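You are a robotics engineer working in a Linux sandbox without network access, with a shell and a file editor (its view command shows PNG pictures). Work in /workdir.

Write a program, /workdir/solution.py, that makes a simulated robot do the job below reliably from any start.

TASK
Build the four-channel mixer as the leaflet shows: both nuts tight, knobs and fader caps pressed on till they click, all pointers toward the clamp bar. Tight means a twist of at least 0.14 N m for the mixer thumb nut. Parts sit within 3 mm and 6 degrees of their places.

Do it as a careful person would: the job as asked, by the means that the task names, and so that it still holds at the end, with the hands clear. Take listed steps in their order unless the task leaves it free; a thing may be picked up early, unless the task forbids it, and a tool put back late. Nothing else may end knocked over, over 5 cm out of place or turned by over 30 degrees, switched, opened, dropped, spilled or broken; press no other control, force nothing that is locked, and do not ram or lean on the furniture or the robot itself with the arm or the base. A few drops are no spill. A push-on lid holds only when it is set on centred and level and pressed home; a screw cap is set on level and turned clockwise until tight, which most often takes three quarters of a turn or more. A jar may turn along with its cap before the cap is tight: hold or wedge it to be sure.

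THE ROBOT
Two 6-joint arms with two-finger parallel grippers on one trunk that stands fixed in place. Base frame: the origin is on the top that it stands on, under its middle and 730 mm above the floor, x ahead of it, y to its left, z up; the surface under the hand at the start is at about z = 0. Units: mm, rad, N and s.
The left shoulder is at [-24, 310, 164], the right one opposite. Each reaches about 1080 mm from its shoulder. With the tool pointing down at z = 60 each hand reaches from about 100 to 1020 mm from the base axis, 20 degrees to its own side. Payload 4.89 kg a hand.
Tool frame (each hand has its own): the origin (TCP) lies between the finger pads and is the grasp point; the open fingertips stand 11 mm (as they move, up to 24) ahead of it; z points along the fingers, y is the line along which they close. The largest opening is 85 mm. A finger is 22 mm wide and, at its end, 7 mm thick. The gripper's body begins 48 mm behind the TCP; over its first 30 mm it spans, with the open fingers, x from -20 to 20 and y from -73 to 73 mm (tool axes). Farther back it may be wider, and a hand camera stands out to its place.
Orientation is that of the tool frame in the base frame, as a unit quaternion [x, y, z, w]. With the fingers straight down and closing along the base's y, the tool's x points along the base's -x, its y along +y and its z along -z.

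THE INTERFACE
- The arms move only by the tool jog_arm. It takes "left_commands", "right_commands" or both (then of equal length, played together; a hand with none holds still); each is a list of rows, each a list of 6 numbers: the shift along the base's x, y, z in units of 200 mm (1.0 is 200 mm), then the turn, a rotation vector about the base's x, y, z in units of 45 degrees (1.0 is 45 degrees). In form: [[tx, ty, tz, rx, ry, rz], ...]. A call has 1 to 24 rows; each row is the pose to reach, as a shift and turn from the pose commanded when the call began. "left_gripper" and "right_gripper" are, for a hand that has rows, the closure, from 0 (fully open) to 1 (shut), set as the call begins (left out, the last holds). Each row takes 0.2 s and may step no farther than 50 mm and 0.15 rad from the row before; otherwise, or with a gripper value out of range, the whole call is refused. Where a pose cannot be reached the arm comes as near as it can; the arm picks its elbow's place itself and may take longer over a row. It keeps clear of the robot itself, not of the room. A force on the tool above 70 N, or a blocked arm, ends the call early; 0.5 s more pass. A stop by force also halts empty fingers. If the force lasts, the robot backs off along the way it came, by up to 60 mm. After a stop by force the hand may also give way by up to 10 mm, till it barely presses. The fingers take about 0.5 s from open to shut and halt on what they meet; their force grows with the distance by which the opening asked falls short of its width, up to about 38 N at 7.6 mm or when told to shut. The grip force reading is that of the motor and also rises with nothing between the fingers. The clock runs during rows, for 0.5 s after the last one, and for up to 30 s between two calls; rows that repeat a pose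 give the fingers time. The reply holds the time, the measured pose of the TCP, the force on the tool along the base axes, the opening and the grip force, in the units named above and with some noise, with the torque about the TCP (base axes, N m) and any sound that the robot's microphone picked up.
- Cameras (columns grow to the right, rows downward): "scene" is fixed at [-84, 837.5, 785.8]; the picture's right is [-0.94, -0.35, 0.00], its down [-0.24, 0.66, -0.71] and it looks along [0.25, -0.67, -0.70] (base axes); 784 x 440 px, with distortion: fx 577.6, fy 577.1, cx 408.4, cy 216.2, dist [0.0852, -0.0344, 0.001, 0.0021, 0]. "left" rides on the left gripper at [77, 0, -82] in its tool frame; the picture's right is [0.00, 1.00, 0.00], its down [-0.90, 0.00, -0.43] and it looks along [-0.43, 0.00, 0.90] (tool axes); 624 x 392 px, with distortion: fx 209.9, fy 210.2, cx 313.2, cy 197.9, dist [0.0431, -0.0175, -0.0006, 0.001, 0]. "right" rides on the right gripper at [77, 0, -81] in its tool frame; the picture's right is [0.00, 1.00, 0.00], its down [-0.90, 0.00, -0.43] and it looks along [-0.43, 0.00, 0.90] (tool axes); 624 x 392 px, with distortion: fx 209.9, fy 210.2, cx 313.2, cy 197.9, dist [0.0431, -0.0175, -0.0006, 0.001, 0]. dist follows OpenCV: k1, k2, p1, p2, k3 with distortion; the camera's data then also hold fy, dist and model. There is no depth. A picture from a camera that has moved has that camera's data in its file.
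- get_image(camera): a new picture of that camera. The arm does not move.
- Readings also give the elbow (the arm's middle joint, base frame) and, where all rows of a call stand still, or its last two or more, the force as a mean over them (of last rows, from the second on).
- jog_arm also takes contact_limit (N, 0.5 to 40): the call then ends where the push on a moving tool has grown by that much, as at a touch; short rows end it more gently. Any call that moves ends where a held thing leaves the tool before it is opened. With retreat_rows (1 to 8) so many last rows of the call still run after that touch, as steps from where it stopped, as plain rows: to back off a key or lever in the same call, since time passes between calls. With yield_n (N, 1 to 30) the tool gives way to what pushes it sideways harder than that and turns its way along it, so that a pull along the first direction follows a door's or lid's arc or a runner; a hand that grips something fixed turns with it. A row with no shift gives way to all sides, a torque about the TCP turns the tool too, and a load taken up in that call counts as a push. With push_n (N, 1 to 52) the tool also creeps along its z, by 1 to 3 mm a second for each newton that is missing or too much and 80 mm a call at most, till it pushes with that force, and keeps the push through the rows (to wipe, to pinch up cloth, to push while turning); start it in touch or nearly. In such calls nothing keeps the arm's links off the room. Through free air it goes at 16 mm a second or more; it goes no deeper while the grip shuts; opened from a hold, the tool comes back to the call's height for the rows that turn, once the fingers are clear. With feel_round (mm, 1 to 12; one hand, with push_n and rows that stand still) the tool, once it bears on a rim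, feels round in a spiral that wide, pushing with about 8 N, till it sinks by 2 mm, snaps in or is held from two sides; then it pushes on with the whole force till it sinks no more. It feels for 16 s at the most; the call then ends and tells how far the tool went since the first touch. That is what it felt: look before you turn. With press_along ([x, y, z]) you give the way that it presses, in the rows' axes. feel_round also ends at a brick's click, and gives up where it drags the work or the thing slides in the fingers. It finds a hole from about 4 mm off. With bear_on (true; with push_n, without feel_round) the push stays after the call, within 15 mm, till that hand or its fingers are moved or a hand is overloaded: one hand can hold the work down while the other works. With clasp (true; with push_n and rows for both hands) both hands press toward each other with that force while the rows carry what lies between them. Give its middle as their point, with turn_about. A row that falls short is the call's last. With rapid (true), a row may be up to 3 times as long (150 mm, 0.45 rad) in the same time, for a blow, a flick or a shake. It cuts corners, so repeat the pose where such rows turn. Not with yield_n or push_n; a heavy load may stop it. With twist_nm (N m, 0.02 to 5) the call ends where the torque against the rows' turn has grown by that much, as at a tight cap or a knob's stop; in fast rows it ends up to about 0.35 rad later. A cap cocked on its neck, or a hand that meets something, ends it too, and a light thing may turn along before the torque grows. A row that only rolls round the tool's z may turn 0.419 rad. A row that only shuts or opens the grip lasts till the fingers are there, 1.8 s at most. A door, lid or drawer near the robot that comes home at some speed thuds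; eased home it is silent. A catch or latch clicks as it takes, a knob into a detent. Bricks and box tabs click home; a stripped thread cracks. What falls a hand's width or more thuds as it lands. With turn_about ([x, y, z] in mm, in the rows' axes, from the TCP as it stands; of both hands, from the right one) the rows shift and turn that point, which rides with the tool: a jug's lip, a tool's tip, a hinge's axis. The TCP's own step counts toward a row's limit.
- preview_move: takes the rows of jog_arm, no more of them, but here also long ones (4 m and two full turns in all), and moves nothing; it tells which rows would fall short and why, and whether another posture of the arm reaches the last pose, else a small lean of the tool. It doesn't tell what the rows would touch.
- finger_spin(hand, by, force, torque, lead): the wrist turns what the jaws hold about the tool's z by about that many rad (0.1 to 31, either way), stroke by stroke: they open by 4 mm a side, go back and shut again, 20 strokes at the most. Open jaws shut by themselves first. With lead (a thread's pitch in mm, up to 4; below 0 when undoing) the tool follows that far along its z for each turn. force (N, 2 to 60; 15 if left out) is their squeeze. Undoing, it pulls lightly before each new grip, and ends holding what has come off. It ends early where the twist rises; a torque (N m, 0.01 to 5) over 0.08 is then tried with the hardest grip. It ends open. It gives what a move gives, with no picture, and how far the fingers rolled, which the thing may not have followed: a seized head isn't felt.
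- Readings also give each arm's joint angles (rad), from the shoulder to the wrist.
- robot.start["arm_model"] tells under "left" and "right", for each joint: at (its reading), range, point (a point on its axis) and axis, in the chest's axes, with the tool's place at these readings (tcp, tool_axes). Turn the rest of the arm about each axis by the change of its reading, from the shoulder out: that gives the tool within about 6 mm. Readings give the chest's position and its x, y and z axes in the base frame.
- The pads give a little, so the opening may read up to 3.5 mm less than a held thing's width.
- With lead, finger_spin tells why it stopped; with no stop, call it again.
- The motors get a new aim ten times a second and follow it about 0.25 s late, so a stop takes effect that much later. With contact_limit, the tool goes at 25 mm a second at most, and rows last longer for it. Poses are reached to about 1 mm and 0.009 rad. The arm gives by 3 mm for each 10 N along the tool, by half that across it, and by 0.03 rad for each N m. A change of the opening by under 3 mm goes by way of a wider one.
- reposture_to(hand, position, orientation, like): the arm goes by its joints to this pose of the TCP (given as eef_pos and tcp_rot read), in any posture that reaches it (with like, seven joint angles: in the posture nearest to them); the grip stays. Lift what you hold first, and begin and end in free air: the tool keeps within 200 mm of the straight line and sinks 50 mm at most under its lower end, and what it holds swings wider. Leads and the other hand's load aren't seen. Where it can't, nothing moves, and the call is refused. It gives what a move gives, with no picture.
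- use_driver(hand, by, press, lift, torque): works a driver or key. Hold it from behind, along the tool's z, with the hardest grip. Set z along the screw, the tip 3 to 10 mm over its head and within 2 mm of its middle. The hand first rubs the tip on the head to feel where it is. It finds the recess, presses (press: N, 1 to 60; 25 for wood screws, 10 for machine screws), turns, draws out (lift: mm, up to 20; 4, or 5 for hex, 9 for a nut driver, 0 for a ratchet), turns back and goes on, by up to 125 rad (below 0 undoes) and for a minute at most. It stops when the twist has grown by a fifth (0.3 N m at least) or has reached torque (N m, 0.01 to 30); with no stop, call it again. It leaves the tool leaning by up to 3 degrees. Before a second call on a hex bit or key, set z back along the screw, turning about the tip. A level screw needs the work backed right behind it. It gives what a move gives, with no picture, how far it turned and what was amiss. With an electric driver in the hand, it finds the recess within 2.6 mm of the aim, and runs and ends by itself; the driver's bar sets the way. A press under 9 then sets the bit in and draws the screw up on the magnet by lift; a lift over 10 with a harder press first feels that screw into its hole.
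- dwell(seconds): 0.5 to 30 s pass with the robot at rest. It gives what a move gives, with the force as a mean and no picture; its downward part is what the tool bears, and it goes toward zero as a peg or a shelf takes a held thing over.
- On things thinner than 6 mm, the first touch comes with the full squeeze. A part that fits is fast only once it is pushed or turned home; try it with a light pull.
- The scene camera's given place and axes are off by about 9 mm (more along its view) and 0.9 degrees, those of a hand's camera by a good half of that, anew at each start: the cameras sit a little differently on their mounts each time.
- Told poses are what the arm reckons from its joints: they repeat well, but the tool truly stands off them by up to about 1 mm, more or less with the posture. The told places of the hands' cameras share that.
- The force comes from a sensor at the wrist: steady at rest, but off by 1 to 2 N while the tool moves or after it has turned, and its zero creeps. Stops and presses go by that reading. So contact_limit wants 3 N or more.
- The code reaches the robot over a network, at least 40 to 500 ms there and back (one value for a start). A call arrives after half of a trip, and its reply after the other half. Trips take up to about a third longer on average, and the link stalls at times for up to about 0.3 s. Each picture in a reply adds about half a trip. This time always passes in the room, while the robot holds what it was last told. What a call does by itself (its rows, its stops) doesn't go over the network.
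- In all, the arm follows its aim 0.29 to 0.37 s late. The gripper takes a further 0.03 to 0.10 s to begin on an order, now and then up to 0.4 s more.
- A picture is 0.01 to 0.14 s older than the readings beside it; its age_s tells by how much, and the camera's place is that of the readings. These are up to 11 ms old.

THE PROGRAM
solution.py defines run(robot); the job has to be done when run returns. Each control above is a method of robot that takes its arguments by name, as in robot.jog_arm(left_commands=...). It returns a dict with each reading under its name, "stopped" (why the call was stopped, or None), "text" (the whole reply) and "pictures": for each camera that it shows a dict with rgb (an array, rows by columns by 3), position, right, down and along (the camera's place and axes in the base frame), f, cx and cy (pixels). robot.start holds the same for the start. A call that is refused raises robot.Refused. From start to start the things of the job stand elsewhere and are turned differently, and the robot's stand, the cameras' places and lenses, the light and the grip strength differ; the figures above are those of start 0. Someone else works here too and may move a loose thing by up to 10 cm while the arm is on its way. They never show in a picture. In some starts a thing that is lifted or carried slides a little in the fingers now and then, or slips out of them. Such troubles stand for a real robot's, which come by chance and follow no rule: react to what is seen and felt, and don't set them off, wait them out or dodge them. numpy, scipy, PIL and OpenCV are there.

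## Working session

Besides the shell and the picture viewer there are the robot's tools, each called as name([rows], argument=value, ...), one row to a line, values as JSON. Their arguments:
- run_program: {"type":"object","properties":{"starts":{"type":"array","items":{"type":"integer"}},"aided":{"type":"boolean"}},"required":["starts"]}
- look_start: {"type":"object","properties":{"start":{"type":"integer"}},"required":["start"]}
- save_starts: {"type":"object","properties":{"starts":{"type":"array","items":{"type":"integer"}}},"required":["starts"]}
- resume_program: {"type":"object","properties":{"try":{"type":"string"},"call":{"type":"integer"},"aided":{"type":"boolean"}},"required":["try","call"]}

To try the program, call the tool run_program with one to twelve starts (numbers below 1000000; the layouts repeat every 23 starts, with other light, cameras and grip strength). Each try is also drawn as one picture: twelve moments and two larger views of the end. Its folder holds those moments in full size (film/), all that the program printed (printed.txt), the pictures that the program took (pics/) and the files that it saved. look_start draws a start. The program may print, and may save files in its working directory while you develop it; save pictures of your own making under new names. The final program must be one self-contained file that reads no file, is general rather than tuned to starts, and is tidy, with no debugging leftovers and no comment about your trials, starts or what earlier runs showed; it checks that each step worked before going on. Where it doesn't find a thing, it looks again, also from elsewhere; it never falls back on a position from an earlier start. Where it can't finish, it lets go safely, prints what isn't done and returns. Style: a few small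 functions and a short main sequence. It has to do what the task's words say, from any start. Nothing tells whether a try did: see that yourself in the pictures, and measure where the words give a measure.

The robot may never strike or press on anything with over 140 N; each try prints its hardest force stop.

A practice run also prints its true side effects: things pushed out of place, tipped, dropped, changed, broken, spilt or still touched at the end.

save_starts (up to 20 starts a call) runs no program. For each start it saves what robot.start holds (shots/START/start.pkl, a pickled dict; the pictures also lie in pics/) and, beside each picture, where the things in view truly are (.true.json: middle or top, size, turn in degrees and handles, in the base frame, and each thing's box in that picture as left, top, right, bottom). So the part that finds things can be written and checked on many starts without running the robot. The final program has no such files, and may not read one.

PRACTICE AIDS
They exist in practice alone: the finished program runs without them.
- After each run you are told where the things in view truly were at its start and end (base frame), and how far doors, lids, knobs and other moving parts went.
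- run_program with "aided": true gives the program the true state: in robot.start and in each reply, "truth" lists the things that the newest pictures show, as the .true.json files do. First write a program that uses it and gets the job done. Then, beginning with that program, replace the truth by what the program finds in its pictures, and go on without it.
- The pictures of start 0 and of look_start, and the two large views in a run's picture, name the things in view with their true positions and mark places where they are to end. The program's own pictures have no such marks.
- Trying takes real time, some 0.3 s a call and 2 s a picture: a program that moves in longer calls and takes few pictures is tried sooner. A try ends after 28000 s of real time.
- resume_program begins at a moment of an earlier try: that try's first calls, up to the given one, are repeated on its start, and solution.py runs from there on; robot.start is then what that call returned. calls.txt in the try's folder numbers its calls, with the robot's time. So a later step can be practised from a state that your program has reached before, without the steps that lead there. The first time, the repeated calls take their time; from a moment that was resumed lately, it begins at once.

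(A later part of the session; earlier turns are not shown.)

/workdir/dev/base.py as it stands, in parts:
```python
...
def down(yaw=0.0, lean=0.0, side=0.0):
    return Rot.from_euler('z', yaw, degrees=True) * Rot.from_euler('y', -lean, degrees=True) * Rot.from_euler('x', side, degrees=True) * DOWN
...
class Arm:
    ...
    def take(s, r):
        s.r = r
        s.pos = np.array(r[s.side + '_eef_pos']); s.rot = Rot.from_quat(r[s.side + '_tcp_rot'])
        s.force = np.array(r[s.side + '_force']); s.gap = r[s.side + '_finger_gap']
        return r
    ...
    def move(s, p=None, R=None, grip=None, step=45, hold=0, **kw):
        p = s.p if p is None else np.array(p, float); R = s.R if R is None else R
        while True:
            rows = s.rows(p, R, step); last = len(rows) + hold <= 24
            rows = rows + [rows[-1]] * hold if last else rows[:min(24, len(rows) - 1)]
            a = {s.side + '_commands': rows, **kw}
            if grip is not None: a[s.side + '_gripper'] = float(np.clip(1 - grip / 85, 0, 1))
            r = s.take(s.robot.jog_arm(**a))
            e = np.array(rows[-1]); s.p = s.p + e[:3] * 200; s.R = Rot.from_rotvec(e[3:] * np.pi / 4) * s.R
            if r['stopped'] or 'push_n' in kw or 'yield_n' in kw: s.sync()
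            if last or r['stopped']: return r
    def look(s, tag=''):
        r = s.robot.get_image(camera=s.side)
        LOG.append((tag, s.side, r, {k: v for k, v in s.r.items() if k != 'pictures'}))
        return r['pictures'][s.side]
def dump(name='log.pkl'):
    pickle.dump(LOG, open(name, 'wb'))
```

View /workdir/runs/004_start0/film.png

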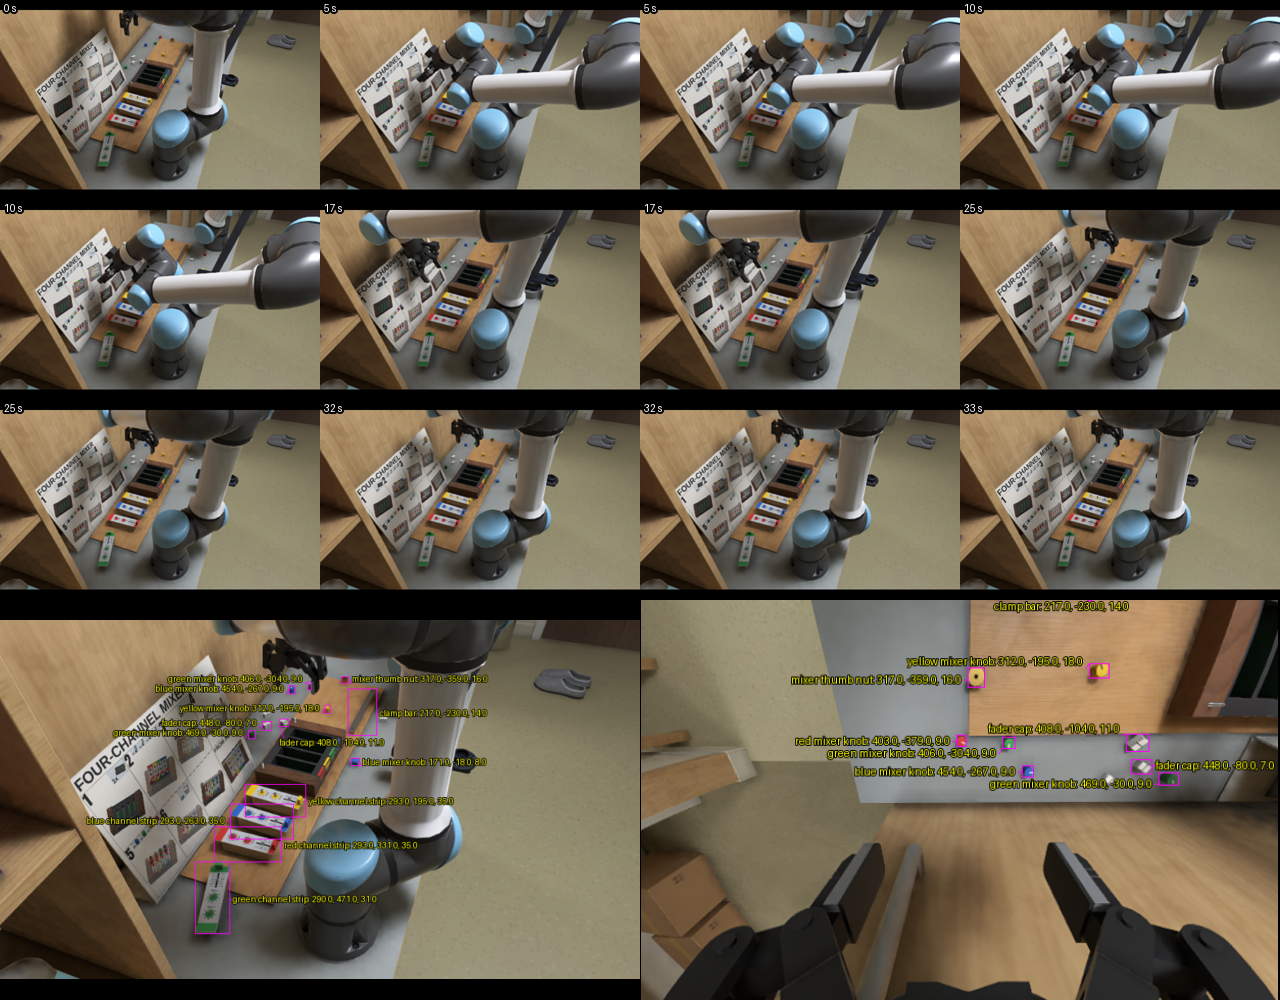

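```bash
cd /workdir; cat > tools/show.py <<'E'
import sys,cv2,numpy as np
# show.py out cols scale rot files...
out,cols,sc,rot=sys.argv[1],int(sys.argv[2]),float(sys.argv[3]),int(sys.argv[4])
ims=[]
for f in sys.argv[5:]:
    crop=None
    if '@' in f: f,c=f.split('@'); crop=list(map(int,c.split(',')))
    im=cv2.imread(f)
    if crop: im=im[crop[1]:crop[3],crop[0]:crop[2]]
    im=cv2.resize(im,None,fx=sc,fy=sc,interpolation=cv2.INTER_CUBIC if sc>=1 else cv2.INTER_AREA)
    if rot: im=im[::-1,::-1].copy()
    cv2.putText(im,f.split('/')[-1][:-4],(3,14),0,0.5,(0,255,255),1)
    ims.append(im)
h=max(i.shape[0] for i in ims);w=max(i.shape[1] for i in ims)
ims=[np.pad(i,((0,h-i.shape[0]),(0,w-i.shape[1]),(0,0))) for i in ims]
while len(ims)%cols: ims.append(np.zeros_like(ims[0]))
cv2.imwrite(out,np.vstack([np.hstack(ims[i:i+cols]) for i in range(0,len(ims),cols)]))
E
P=runs/004_start0/pics; python3 tools/show.py view/a.png 1 2.6 1 $P/003_left.png $P/008_left.png;  python3 tools/show.py view/b.png 2 1.6 1 $P/017_left.png $P/020_left.png $P/022_left.png $P/024_left.png $P/027_left.png $P/031_left.png
```

```text
(no output)
```

View /workdir/view/a.png

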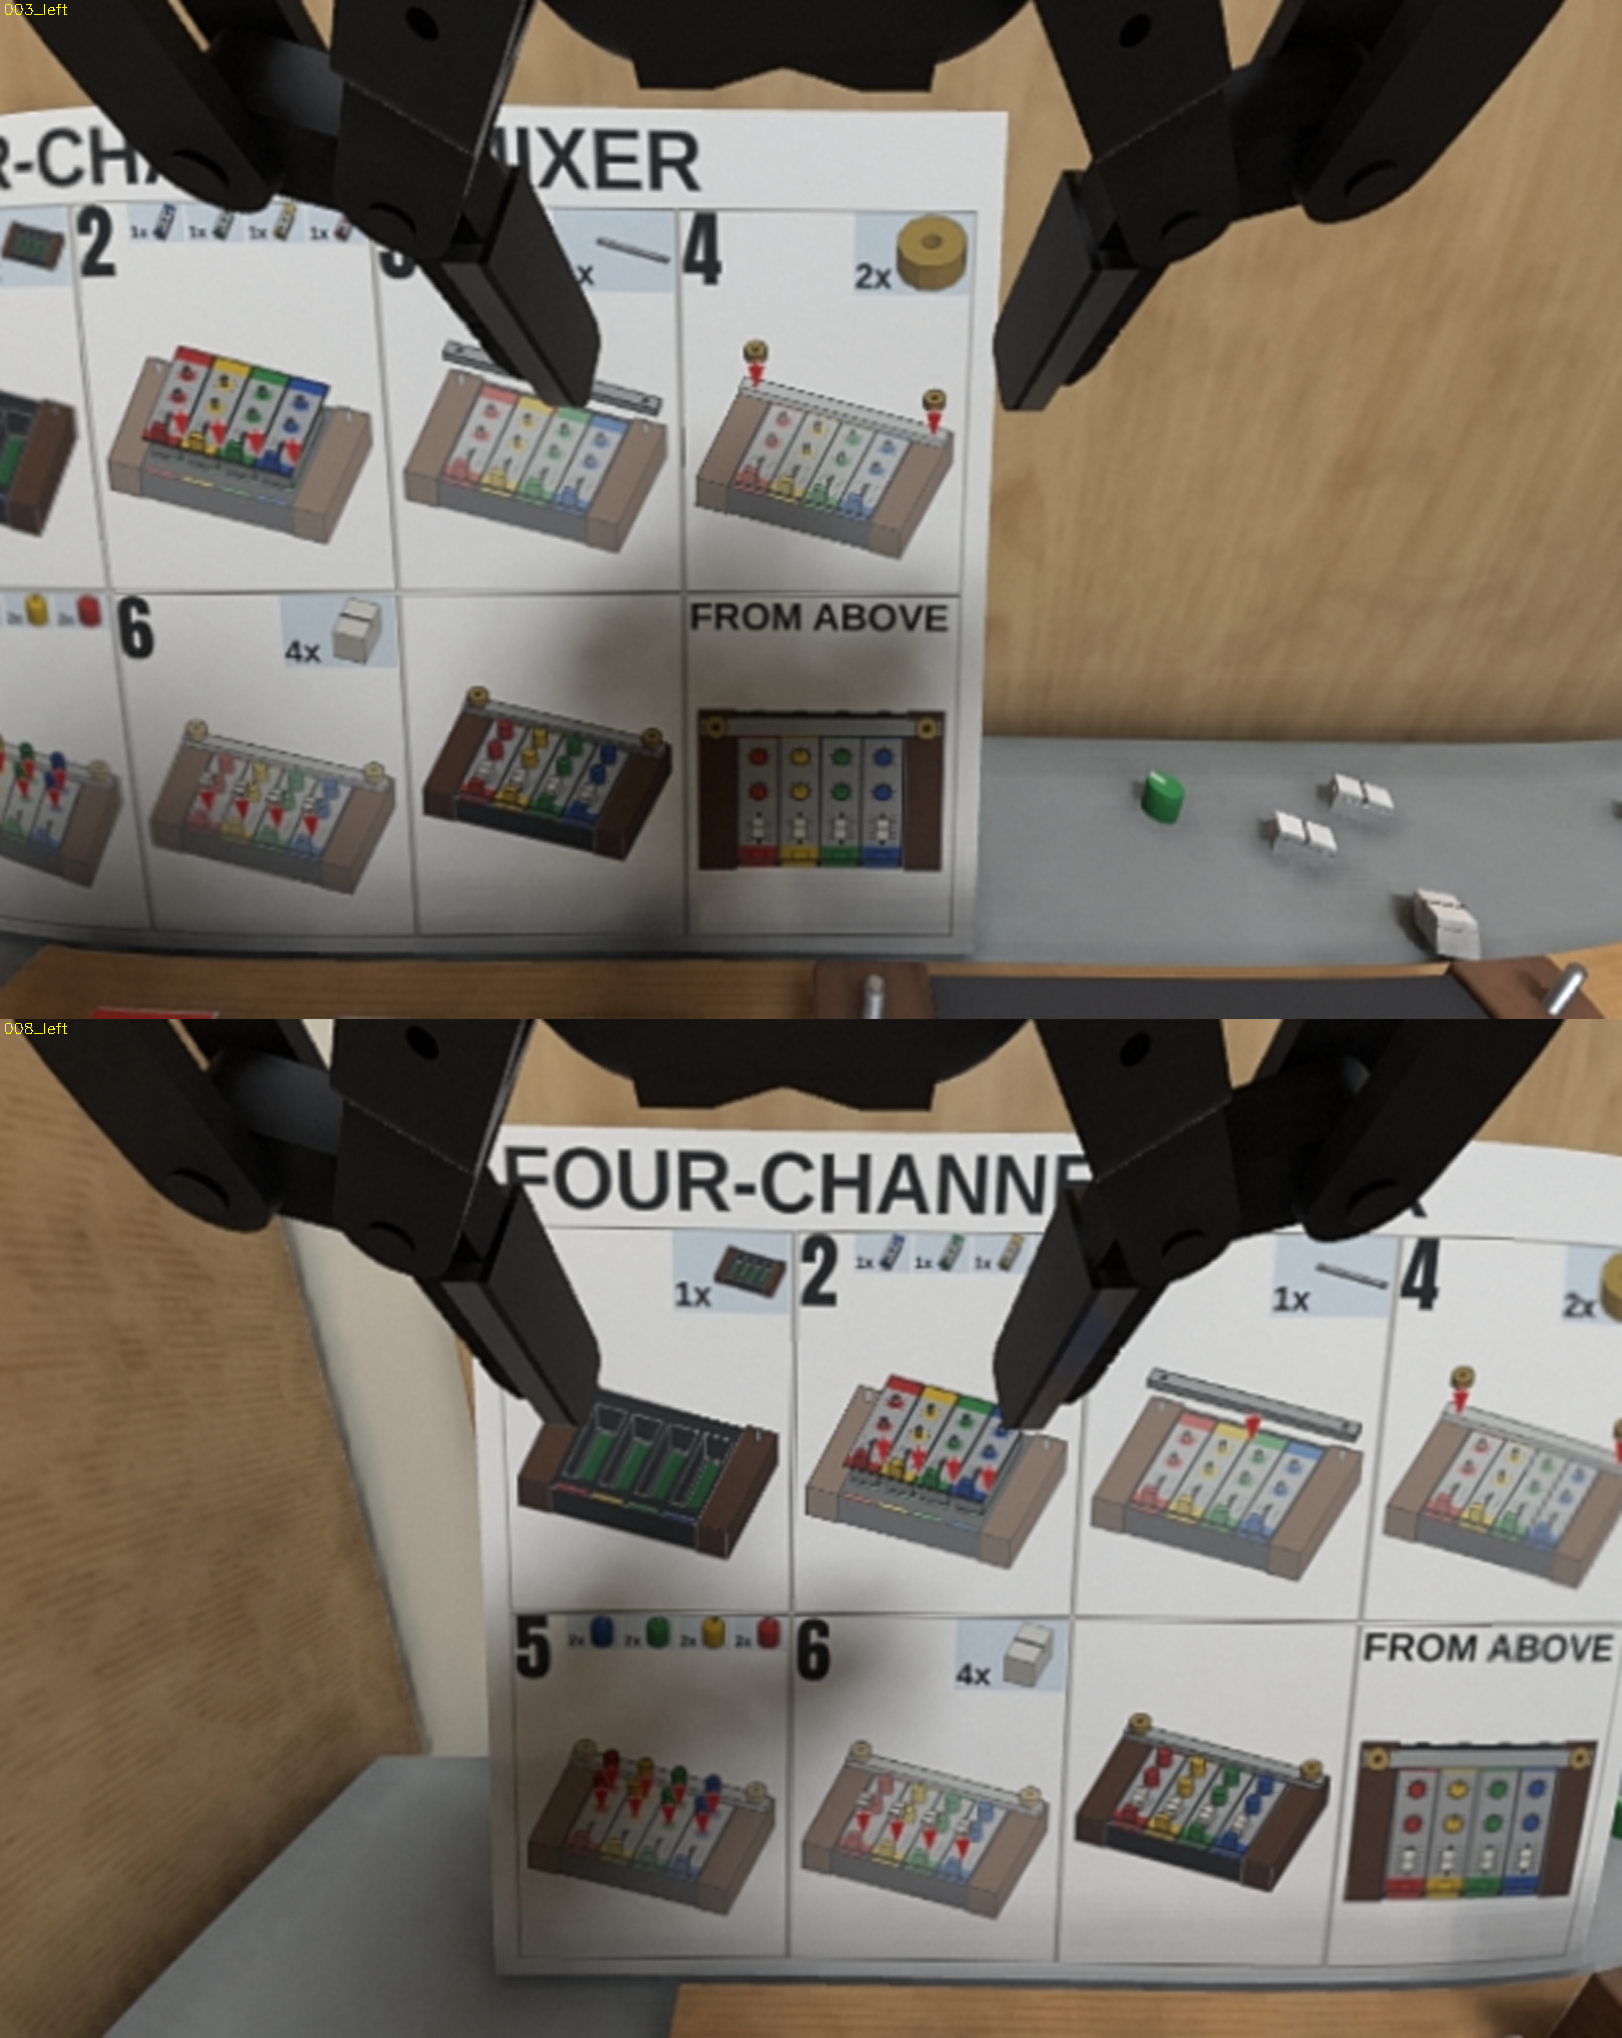

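View /workdir/view/b.png

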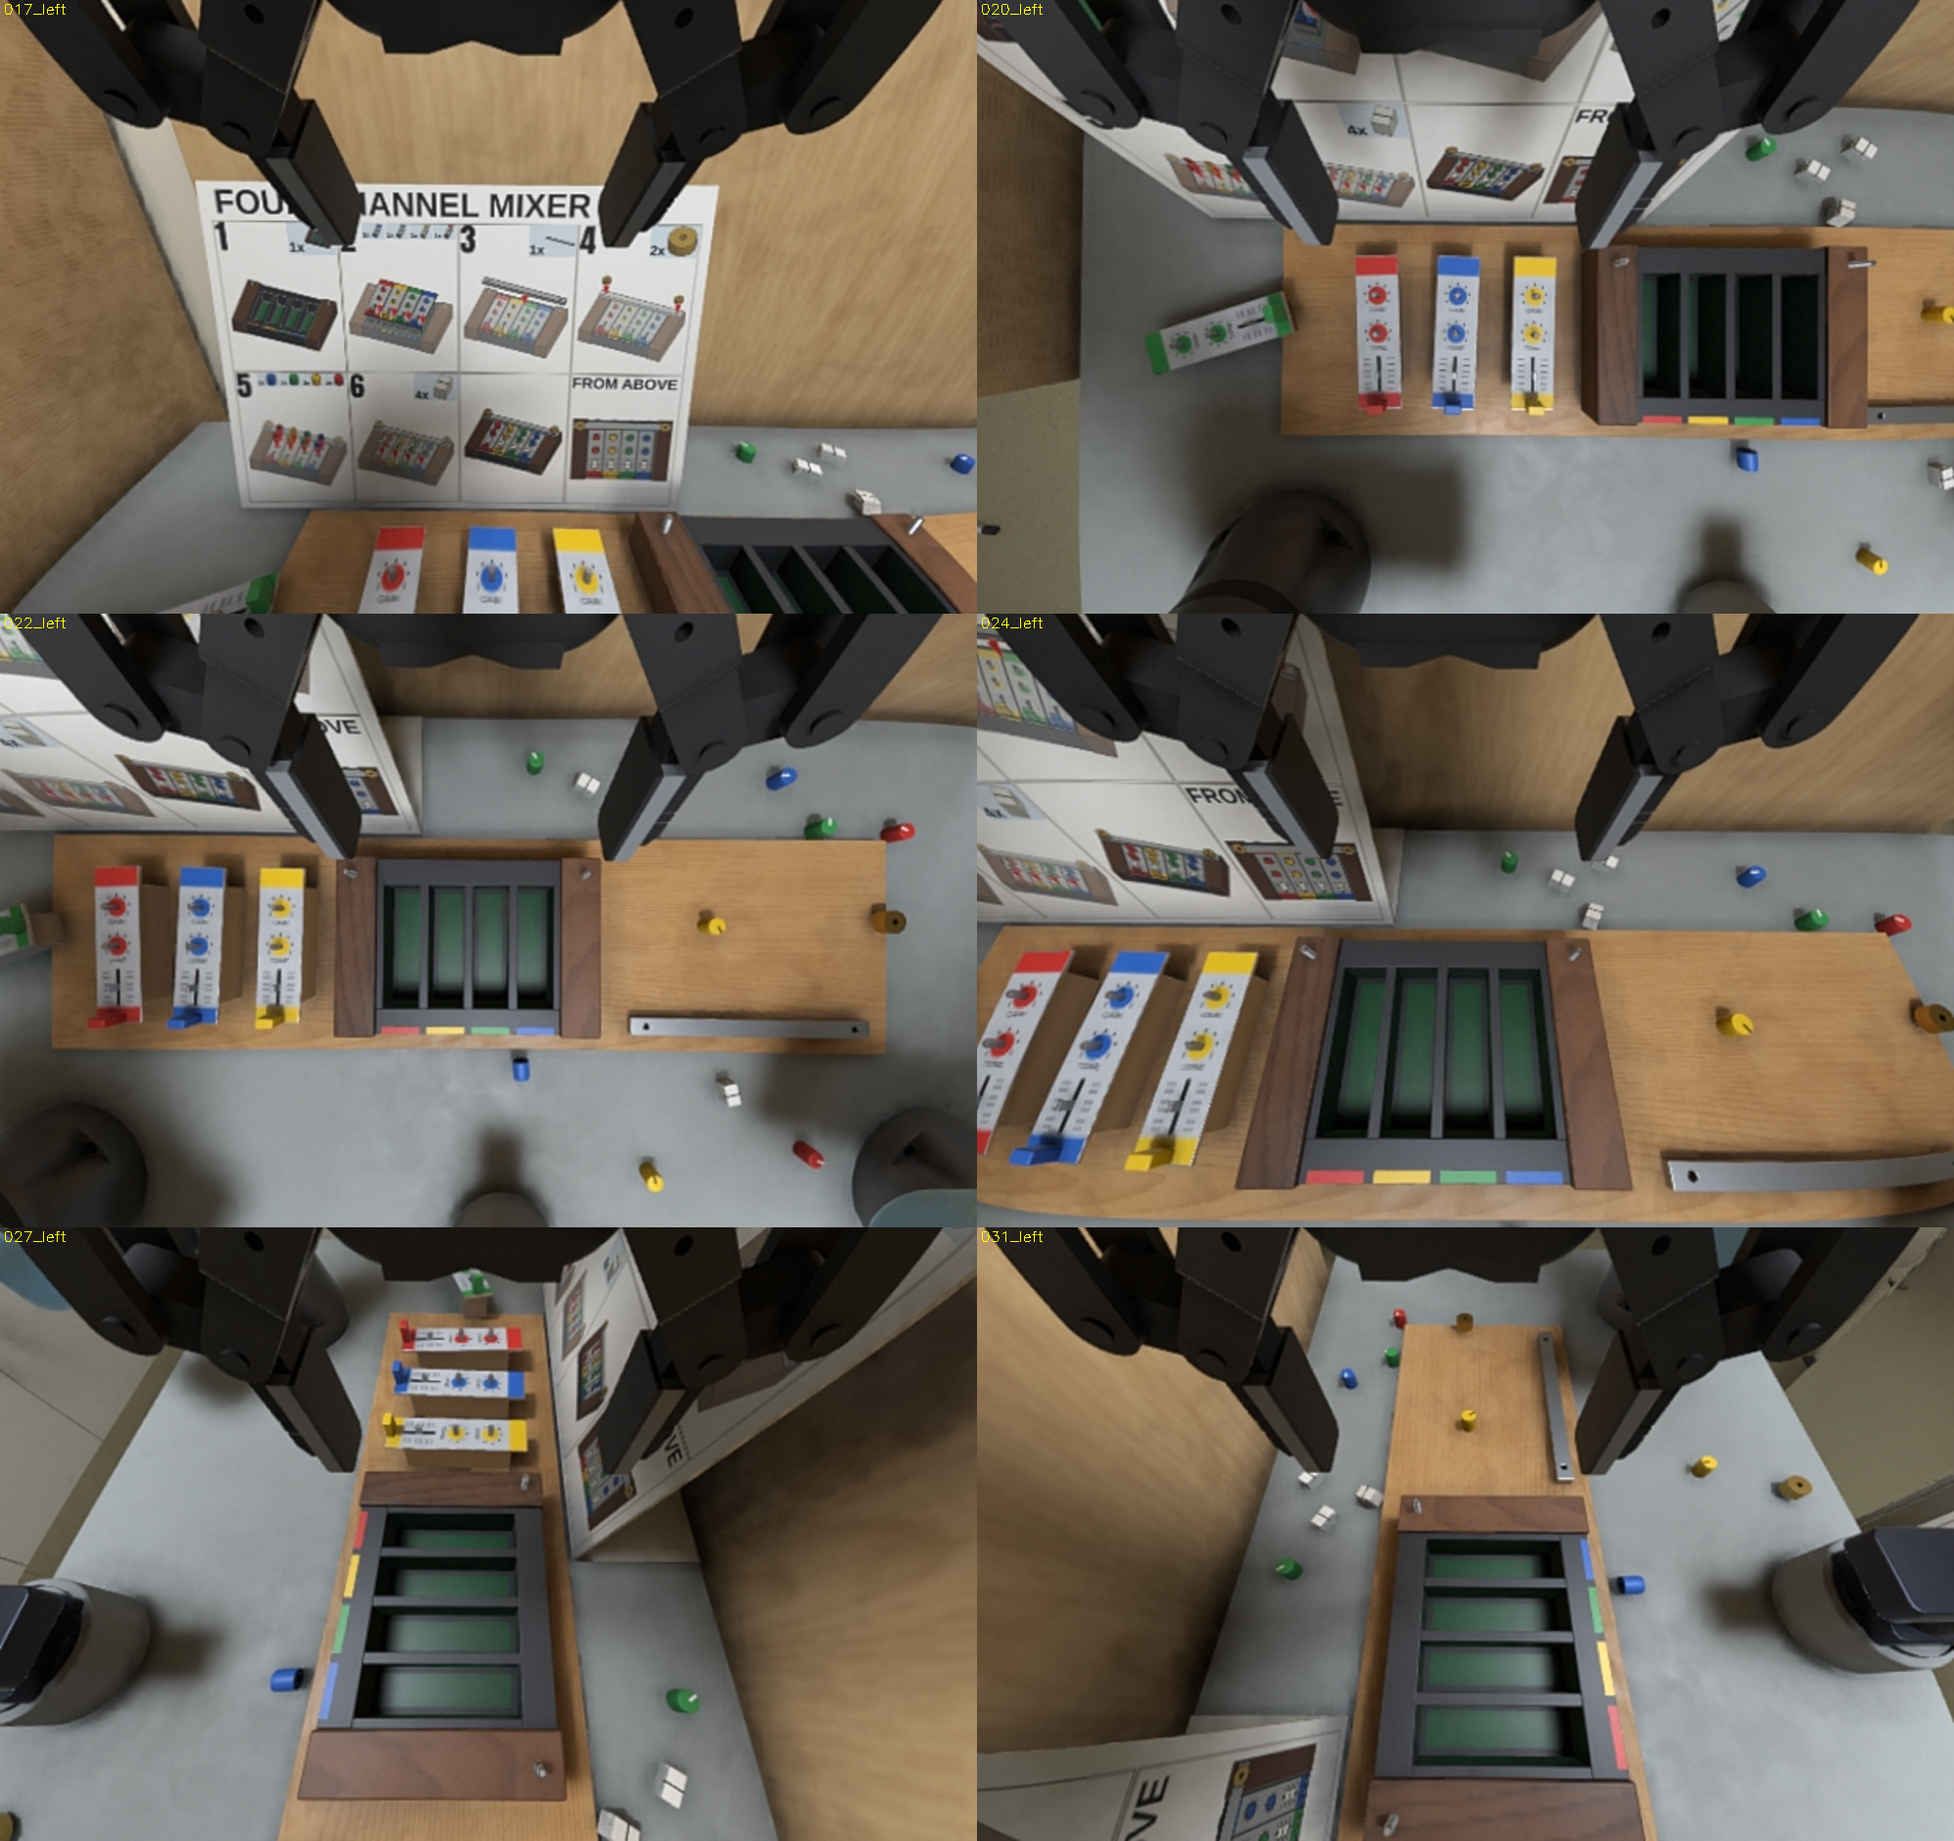

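```bash
cd /workdir; sed -i "s/if r\['stopped'\] or 'push_n' in kw or 'yield_n' in kw: s.sync()/if np.linalg.norm(s.p - s.pos) > 4 and not kw: print('SHORT', p, s.pos, [l for l in r['text'].split('\\\\n') if not l.startswith(('left_','right_','chest','clock'))]); s.sync(); return r\n            &/" dev/base.py
cat > dev/e2.py <<'E'
def extra(r): return [l for l in r['text'].split('\n') if not l.startswith(('left_','right_','chest','clock'))]
def run(robot):
    L, R = Arm(robot, 'left'), Arm(robot, 'right')
    print(robot.preview_move(left_commands=[[0,0,-0.5,0,0,0],[-1.2,1.8,-1,0,0,0],[0,-1.9,0,0,0,0]]))
    for p, o in [((330,20,130),(0,-25)),((330,20,90),(0,0)),((370,20,100),(0,15)),((300,70,110),(60,-10)),((280,70,110),(100,0)),((240,20,150),(170,-20)),((300,20,150),(30,0)),((300,-30,110),(-60,-10)),((290,-40,110),(-100,0)),
                 ((290,220,85),(-90,0)),((300,263,85),(0,0)),((340,263,85),(0,0)),((370,263,80),(0,10)),((290,300,85),(90,0)),((290,400,85),(90,25)),((280,260,120),(90,0)),((250,195,85),(170,0)),((300,100,200),(0,0))]:
        L.move(p, down(*o), hold=2); L.look('L'); print(L.p, L.pos)
    L.move([330,60,150], down(-90,45), hold=2)
    for p, o in [((320,-200,45),(0,0)),((330,-340,45),(0,0)),((250,-330,45),(0,0)),((217,-330,45),(-90,0)),((300,-230,100),(0,0)),((440,-100,50),(0,0)),((300,-230,120),(0,0))]:
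        R.move(p, down(*o), hold=2); R.look('R'); print(R.p, R.pos)
    L.look('other')
    R.move((300,-230,120), down(90), grip=30, hold=2); L.look('other'); R.look('R')
    R.move((260,-230,45), down(0), grip=16, hold=2); R.look('R')
    r=R.move((260,-230,20), contact_limit=4); print(R.pos,R.force,R.gap,r['stopped'],extra(r))
    r=R.take(robot.dwell(seconds=0.5)); print(R.pos,R.force,r['text'])
    r=R.move(hold=3); print(R.pos,R.force,extra(r))
    r=R.move(R.p+[0,0,20],hold=2); print(R.p,R.pos,R.force,extra(r))
    dump()
E
cat dev/base.py dev/e2.py > solution.py
```

```text
(no output)
```

run_program(starts=[0])

```text
start 0: the program ran to its end; ended at 88 s after 62 calls; force stops 0; side effects: none; picture: runs/005_start0/film.png
truly, at the start (base frame, mm): red channel strip middle [293.0, 331.0, 35.0], turned -88.0 degrees; yellow channel strip middle [293.0, 195.0, 35.0], turned -91.0 degrees; green channel strip middle [290.0, 471.0, 31.0], turned 17.0 degrees; blue channel strip middle [293.0, 263.0, 35.0], turned -92.0 degrees; clamp bar middle [217.0, -230.0, 14.0], turned -90.0 degrees; mixer thumb nut middle [317.0, -359.0, 16.0], turned -100.0 degrees; red mixer knob middle [403.0, -379.0, 9.0], turned -26.0 degrees; yellow mixer knob middle [312.0, -195.0, 18.0], turned 121.0 degrees; green mixer knob middle [469.0, -30.0, 9.0], turned -57.0 degrees; green mixer knob middle [406.0, -304.0, 9.0], turned -91.0 degrees; blue mixer knob middle [454.0, -267.0, 9.0], turned 5.0 degrees; blue mixer knob middle [171.0, -18.0, 8.0], turned 94.0 degrees; fader cap middle [448.0, -80.0, 7.0], turned 151.0 degrees; fader cap middle [408.0, -104.0, 11.0], turned 64.0 degrees; fader cap middle [470.0, -127.0, 7.0], turned 147.0 degrees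; fader cap middle [153.0, -217.0, 7.0], turned -77.0 degrees
truly, at the end (base frame, mm): red channel strip middle [293.0, 331.0, 35.0], turned -88.0 degrees; yellow channel strip middle [293.0, 195.0, 35.0], turned -91.0 degrees; green channel strip middle [290.0, 471.0, 31.0], turned 17.0 degrees; blue channel strip middle [293.0, 263.0, 35.0], turned -92.0 degrees; clamp bar middle [217.0, -230.0, 14.0], turned -90.0 degrees; mixer thumb nut middle [317.0, -359.0, 16.0], turned -100.0 degrees; mixer thumb nut middle [-8.0, -118.0, 7.0], turned -57.0 degrees; red mixer knob middle [403.0, -379.0, 9.0], turned -26.0 degrees; red mixer knob middle [94.0, -293.0, 9.0], turned 161.0 degrees; yellow mixer knob middle [312.0, -195.0, 18.0], turned 121.0 degrees; yellow mixer knob middle [72.0, -143.0, 9.0], turned -79.0 degrees; green mixer knob middle [469.0, -30.0, 9.0], turned -57.0 degrees; green mixer knob middle [406.0, -304.0, 9.0], turned -91.0 degrees; blue mixer knob middle [454.0, -267.0, 9.0], turned 5.0 degrees; blue mixer knob middle [171.0, -18.0, 8.0], turned 94.0 degrees; fader cap middle [448.0, -80.0, 7.0], turned 151.0 degrees
 the shoulder); short by 7.0 mm and 0.122 rad)', "left joints allow a turn about the tool's z of: [6.109, 0.0]"]
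[255.4 207.   91.5] [255.4 207.   91.5]
[300. 100. 200.] [300.1 100.4 200. ]
[ 320. -200.   45.] [ 319.  -199.7   45. ]
[ 330. -340.   45.] [ 329.4 -340.    45.1]
SHORT [ 250. -330.   45.] [ 277.  -333.5   44.8] ["right hand out of reach, approached as far as the arm can: row 2 (row 2: the arm would meet the robot's body; short by 28.0 mm and 0.0 rad)", "right joints allow a turn about the tool's z of: [3.142, -2.793]"]
[ 277.  -333.5   44.8] [ 277.  -333.5   44.8]
SHORT [ 217. -330.   45.] [ 276.9 -333.5   44.8] ["right hand out of reach, approached as far as the arm can: row 1 (row 1: the arm would meet the robot's body; short by 4.0 mm and 0.122 rad)", "right joints allow a turn about the tool's z of: [0.0, -2.793]"]
[ 276.9 -333.5   44.8] [ 276.9 -333.5   44.8]
[ 300. -230.  100.] [ 299.7 -229.2  100. ]
[ 440. -100.   50.] [439.4 -99.8  50. ]
[ 300. -230.  120.] [ 299.6 -229.2  120. ]
[ 259.6 -229.3   33.7] [-0.3  0.5  1. ] 16.1 stopped in row 1 (right hand): the force on the tool changed by as much as was asked; the commanded pose now lies on the row's line, as far along as the tool got ["right joints allow a turn about the tool's z of: [2.793, -3.316]", "stopped in row 1 (right hand): the force on the tool changed by as much as was asked; the commanded pose now lies on the row's line, as far along as the tool got"]
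[ 259.5 -229.3   33.7] [0.  0.3 0.6] clock: 84.5
left_eef_pos: [329.8, 60.5, 150.0]
left_tcp_rot: [0.652, 0.653, -0.271, 0.273]
left_force: [1.6, -2.1, 2.1]
left_mean force: [1.59, -2.09, 1.93]
left_torque: [0.38, 0.16, -0.15]
left_finger_gap: 85.1
left_grasp_force: 0.1
left_joint angles: [0.188, -0.169, 0.0, 2.539, 2.562, 0.801, -1.304]
left_elbow: [-10.9, 427.0, 583.1]
right_eef_pos: [259.5, -229.3, 33.7]
right_tcp_rot: [0.001, 1.0, -0.001, 0.0]
right_force: [0.0, 0.3, 0.6]
right_mean force: [0.04, 0.27, 0.74]
right_torque: [-0.03, -0.09, 0.01]
right_finger_gap: 16.1
right_grasp_force: 0.2
right_joint angles: [0.257, -0.269, 0.0, 2.704, 2.433, 1.573, 0.257]
right_elbow: [-51.0, -442.0, 574.0]
chest position: [0.0, -0.1, 163.8]
chest axes: [[1.0, 0.0, 0.0], [0.0, 1.0, 0.0], [0.0, 0.0, 1.0]]
[ 259.5 -229.3   33.7] [-0.3  0.1  0.6] ["right joints allow a turn about the tool's z of: [2.793, -3.316]"]
[ 259.6 -229.3   53.7] [ 258.9 -229.7   53.2] [-0.1  0.5 -0.1] ["right joints allow a turn about the tool's z of: [2.793, -3.316]"]
```

```bash
cd /workdir; D=$(ls -d runs/* | tail -1); echo $D; cat $D/printed.txt; ls $D/pics/*.png
```

```text
runs/005_start0
{'stopped': None, 'text': "left hand would fall short: row 2, 3 (row 2: the arm would meet the robot's body; short by 122.0 mm and 0.0 rad; no clear posture reaches the last pose from here; it does with the tool turned by [-0.524, 0.0, 0.0] rad about the base axes)", 'left hand would fall short': "row 2, 3 (row 2: the arm would meet the robot's body; short by 122.0 mm and 0.0 rad; no clear posture reaches the last pose from here; it does with the tool turned by [-0.524, 0.0, 0.0] rad about the base axes)", 'pictures': {}}
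[330.  20. 130.] [330.5  20.1 130.2]
[330.  20.  90.] [330.2  19.8  90. ]
[370.  20. 100.] [370.2  20.  100.4]
[300.  70. 110.] [299.7  69.3 109.8]
[280.  70. 110.] [280.   69.1 109.9]
SHORT [240.  20. 150.] [262.8  48.1 128.1] ['left hand out of reach, approached as far as the arm can: row 5 (row 5: joint 6 at its end (1 is at the shoulder); short by 4.0 mm and 0.07 rad)', "left joints allow a turn about the tool's z of: [6.109, 0.0]"]
[262.8  48.1 128.1] [262.8  48.1 128.1]
[300.  20. 150.] [299.7  19.9 150.3]
[300. -30. 110.] [299.6 -30.7 109.6]
[290. -40. 110.] [289.7 -40.3 110.1]
[290. 220.  85.] [289.5 219.2  85. ]
[300. 263.  85.] [299.8 262.9  84.7]
[340. 263.  85.] [339.4 263.   84.3]
[370. 263.  80.] [369.2 262.8  80.3]
[290. 300.  85.] [289.8 299.5  85.2]
[290. 400.  85.] [289.1 399.3  85.3]
[280. 260. 120.] [279.4 259.9 120.1]
SHORT [250. 195.  85.] [255.4 207.   91.5] ['left hand out of reach, approached as far as the arm can: row 9 (row 9: joint 6 at its end (1 is at the shoulder); short by 7.0 mm and 0.122 rad)', "left joints allow a turn about the tool's z of: [6.109, 0.0]"]
[255.4 207.   91.5] [255.4 207.   91.5]
[300. 100. 200.] [300.1 100.4 200. ]
[ 320. -200.   45.] [ 319.  -199.7   45. ]
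[ 330. -340.   45.] [ 329.4 -340.    45.1]
SHORT [ 250. -330.   45.] [ 277.  -333.5   44.8] ["right hand out of reach, approached as far as the arm can: row 2 (row 2: the arm would meet the robot's body; short by 28.0 mm and 0.0 rad)", "right joints allow a turn about the tool's z of: [3.142, -2.793]"]
[ 277.  -333.5   44.8] [ 277.  -333.5   44.8]
SHORT [ 217. -330.   45.] [ 276.9 -333.5   44.8] ["right hand out of reach, approached as far as the arm can: row 1 (row 1: the arm would meet the robot's body; short by 4.0 mm and 0.122 rad)", "right joints allow a turn about the tool's z of: [0.0, -2.793]"]
[ 276.9 -333.5   44.8] [ 276.9 -333.5   44.8]
[ 300. -230.  100.] [ 299.7 -229.2  100. ]
[ 440. -100.   50.] [439.4 -99.8  50. ]
[ 300. -230.  120.] [ 299.6 -229.2  120. ]
[ 259.6 -229.3   33.7] [-0.3  0.5  1. ] 16.1 stopped in row 1 (right hand): the force on the tool changed by as much as was asked; the commanded pose now lies on the row's line, as far along as the tool got ["right joints allow a turn about the tool's z of: [2.793, -3.316]", "stopped in row 1 (right hand): the force on the tool changed by as much as was asked; the commanded pose now lies on the row's line, as far along as the tool got"]
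[ 259.5 -229.3   33.7] [0.  0.3 0.6] clock: 84.5
left_eef_pos: [329.8, 60.5, 150.0]
left_tcp_rot: [0.652, 0.653, -0.271, 0.273]
left_force: [1.6, -2.1, 2.1]
left_mean force: [1.59, -2.09, 1.93]
left_torque: [0.38, 0.16, -0.15]
left_finger_gap: 85.1
left_grasp_force: 0.1
left_joint angles: [0.188, -0.169, 0.0, 2.539, 2.562, 0.801, -1.304]
left_elbow: [-10.9, 427.0, 583.1]
right_eef_pos: [259.5, -229.3, 33.7]
right_tcp_rot: [0.001, 1.0, -0.001, 0.0]
right_force: [0.0, 0.3, 0.6]
right_mean force: [0.04, 0.27, 0.74]
right_torque: [-0.03, -0.09, 0.01]
right_finger_gap: 16.1
right_grasp_force: 0.2
right_joint angles: [0.257, -0.269, 0.0, 2.704, 2.433, 1.573, 0.257]
right_elbow: [-51.0, -442.0, 574.0]
chest position: [0.0, -0.1, 163.8]
chest axes: [[1.0, 0.0, 0.0], [0.0, 1.0, 0.0], [0.0, 0.0, 1.0]]
[ 259.5 -229.3   33.7] [-0.3  0.1  0.6] ["right joints allow a turn about the tool's z of: [2.793, -3.316]"]
[ 259.6 -229.3   53.7] [ 258.9 -229.7   53.2] [-0.1  0.5 -0.1] ["right joints allow a turn about the tool's z of: [2.793, -3.316]"]
runs/005_start0/pics/000_left.png
runs/005_start0/pics/000_right.png
runs/005_start0/pics/000_scene.png
runs/005_start0/pics/003_left.png
runs/005_start0/pics/005_left.png
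runs/005_start0/pics/008_left.png
runs/005_start0/pics/010_left.png
runs/005_start0/pics/013_left.png
runs/005_start0/pics/015_left.png
runs/005_start0/pics/018_left.png
runs/005_start0/pics/020_left.png
runs/005_start0/pics/023_left.png
runs/005_start0/pics/025_left.png
runs/005_start0/pics/028_left.png
runs/005_start0/pics/030_left.png
runs/005_start0/pics/032_left.png
runs/005_start0/pics/035_left.png
runs/005_start0/pics/037_left.png
runs/005_start0/pics/039_left.png
runs/005_start0/pics/042_left.png
runs/005_start0/pics/045_left.png
runs/005_start0/pics/049_right.png
runs/005_start0/pics/051_right.png
runs/005_start0/pics/053_right.png
runs/005_start0/pics/056_right.png
runs/005_start0/pics/058_right.png
runs/005_start0/pics/060_right.png
runs/005_start0/pics/063_right.png
runs/005_start0/pics/064_left.png
runs/005_start0/pics/066_left.png
runs/005_start0/pics/067_right.png
runs/005_start0/pics/070_right.png
```

```bash
cd /workdir; P=runs/005_start0/pics; python3 tools/show.py view/a.png 2 1.6 1 $P/025_left.png $P/028_left.png $P/030_left.png $P/032_left.png $P/035_left.png $P/037_left.png;  python3 tools/show.py view/b.png 2 1.6 1 $P/049_right.png $P/051_right.png $P/060_right.png $P/064_left.png $P/066_left.png $P/070_right.png
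```

```text
(no output)
```

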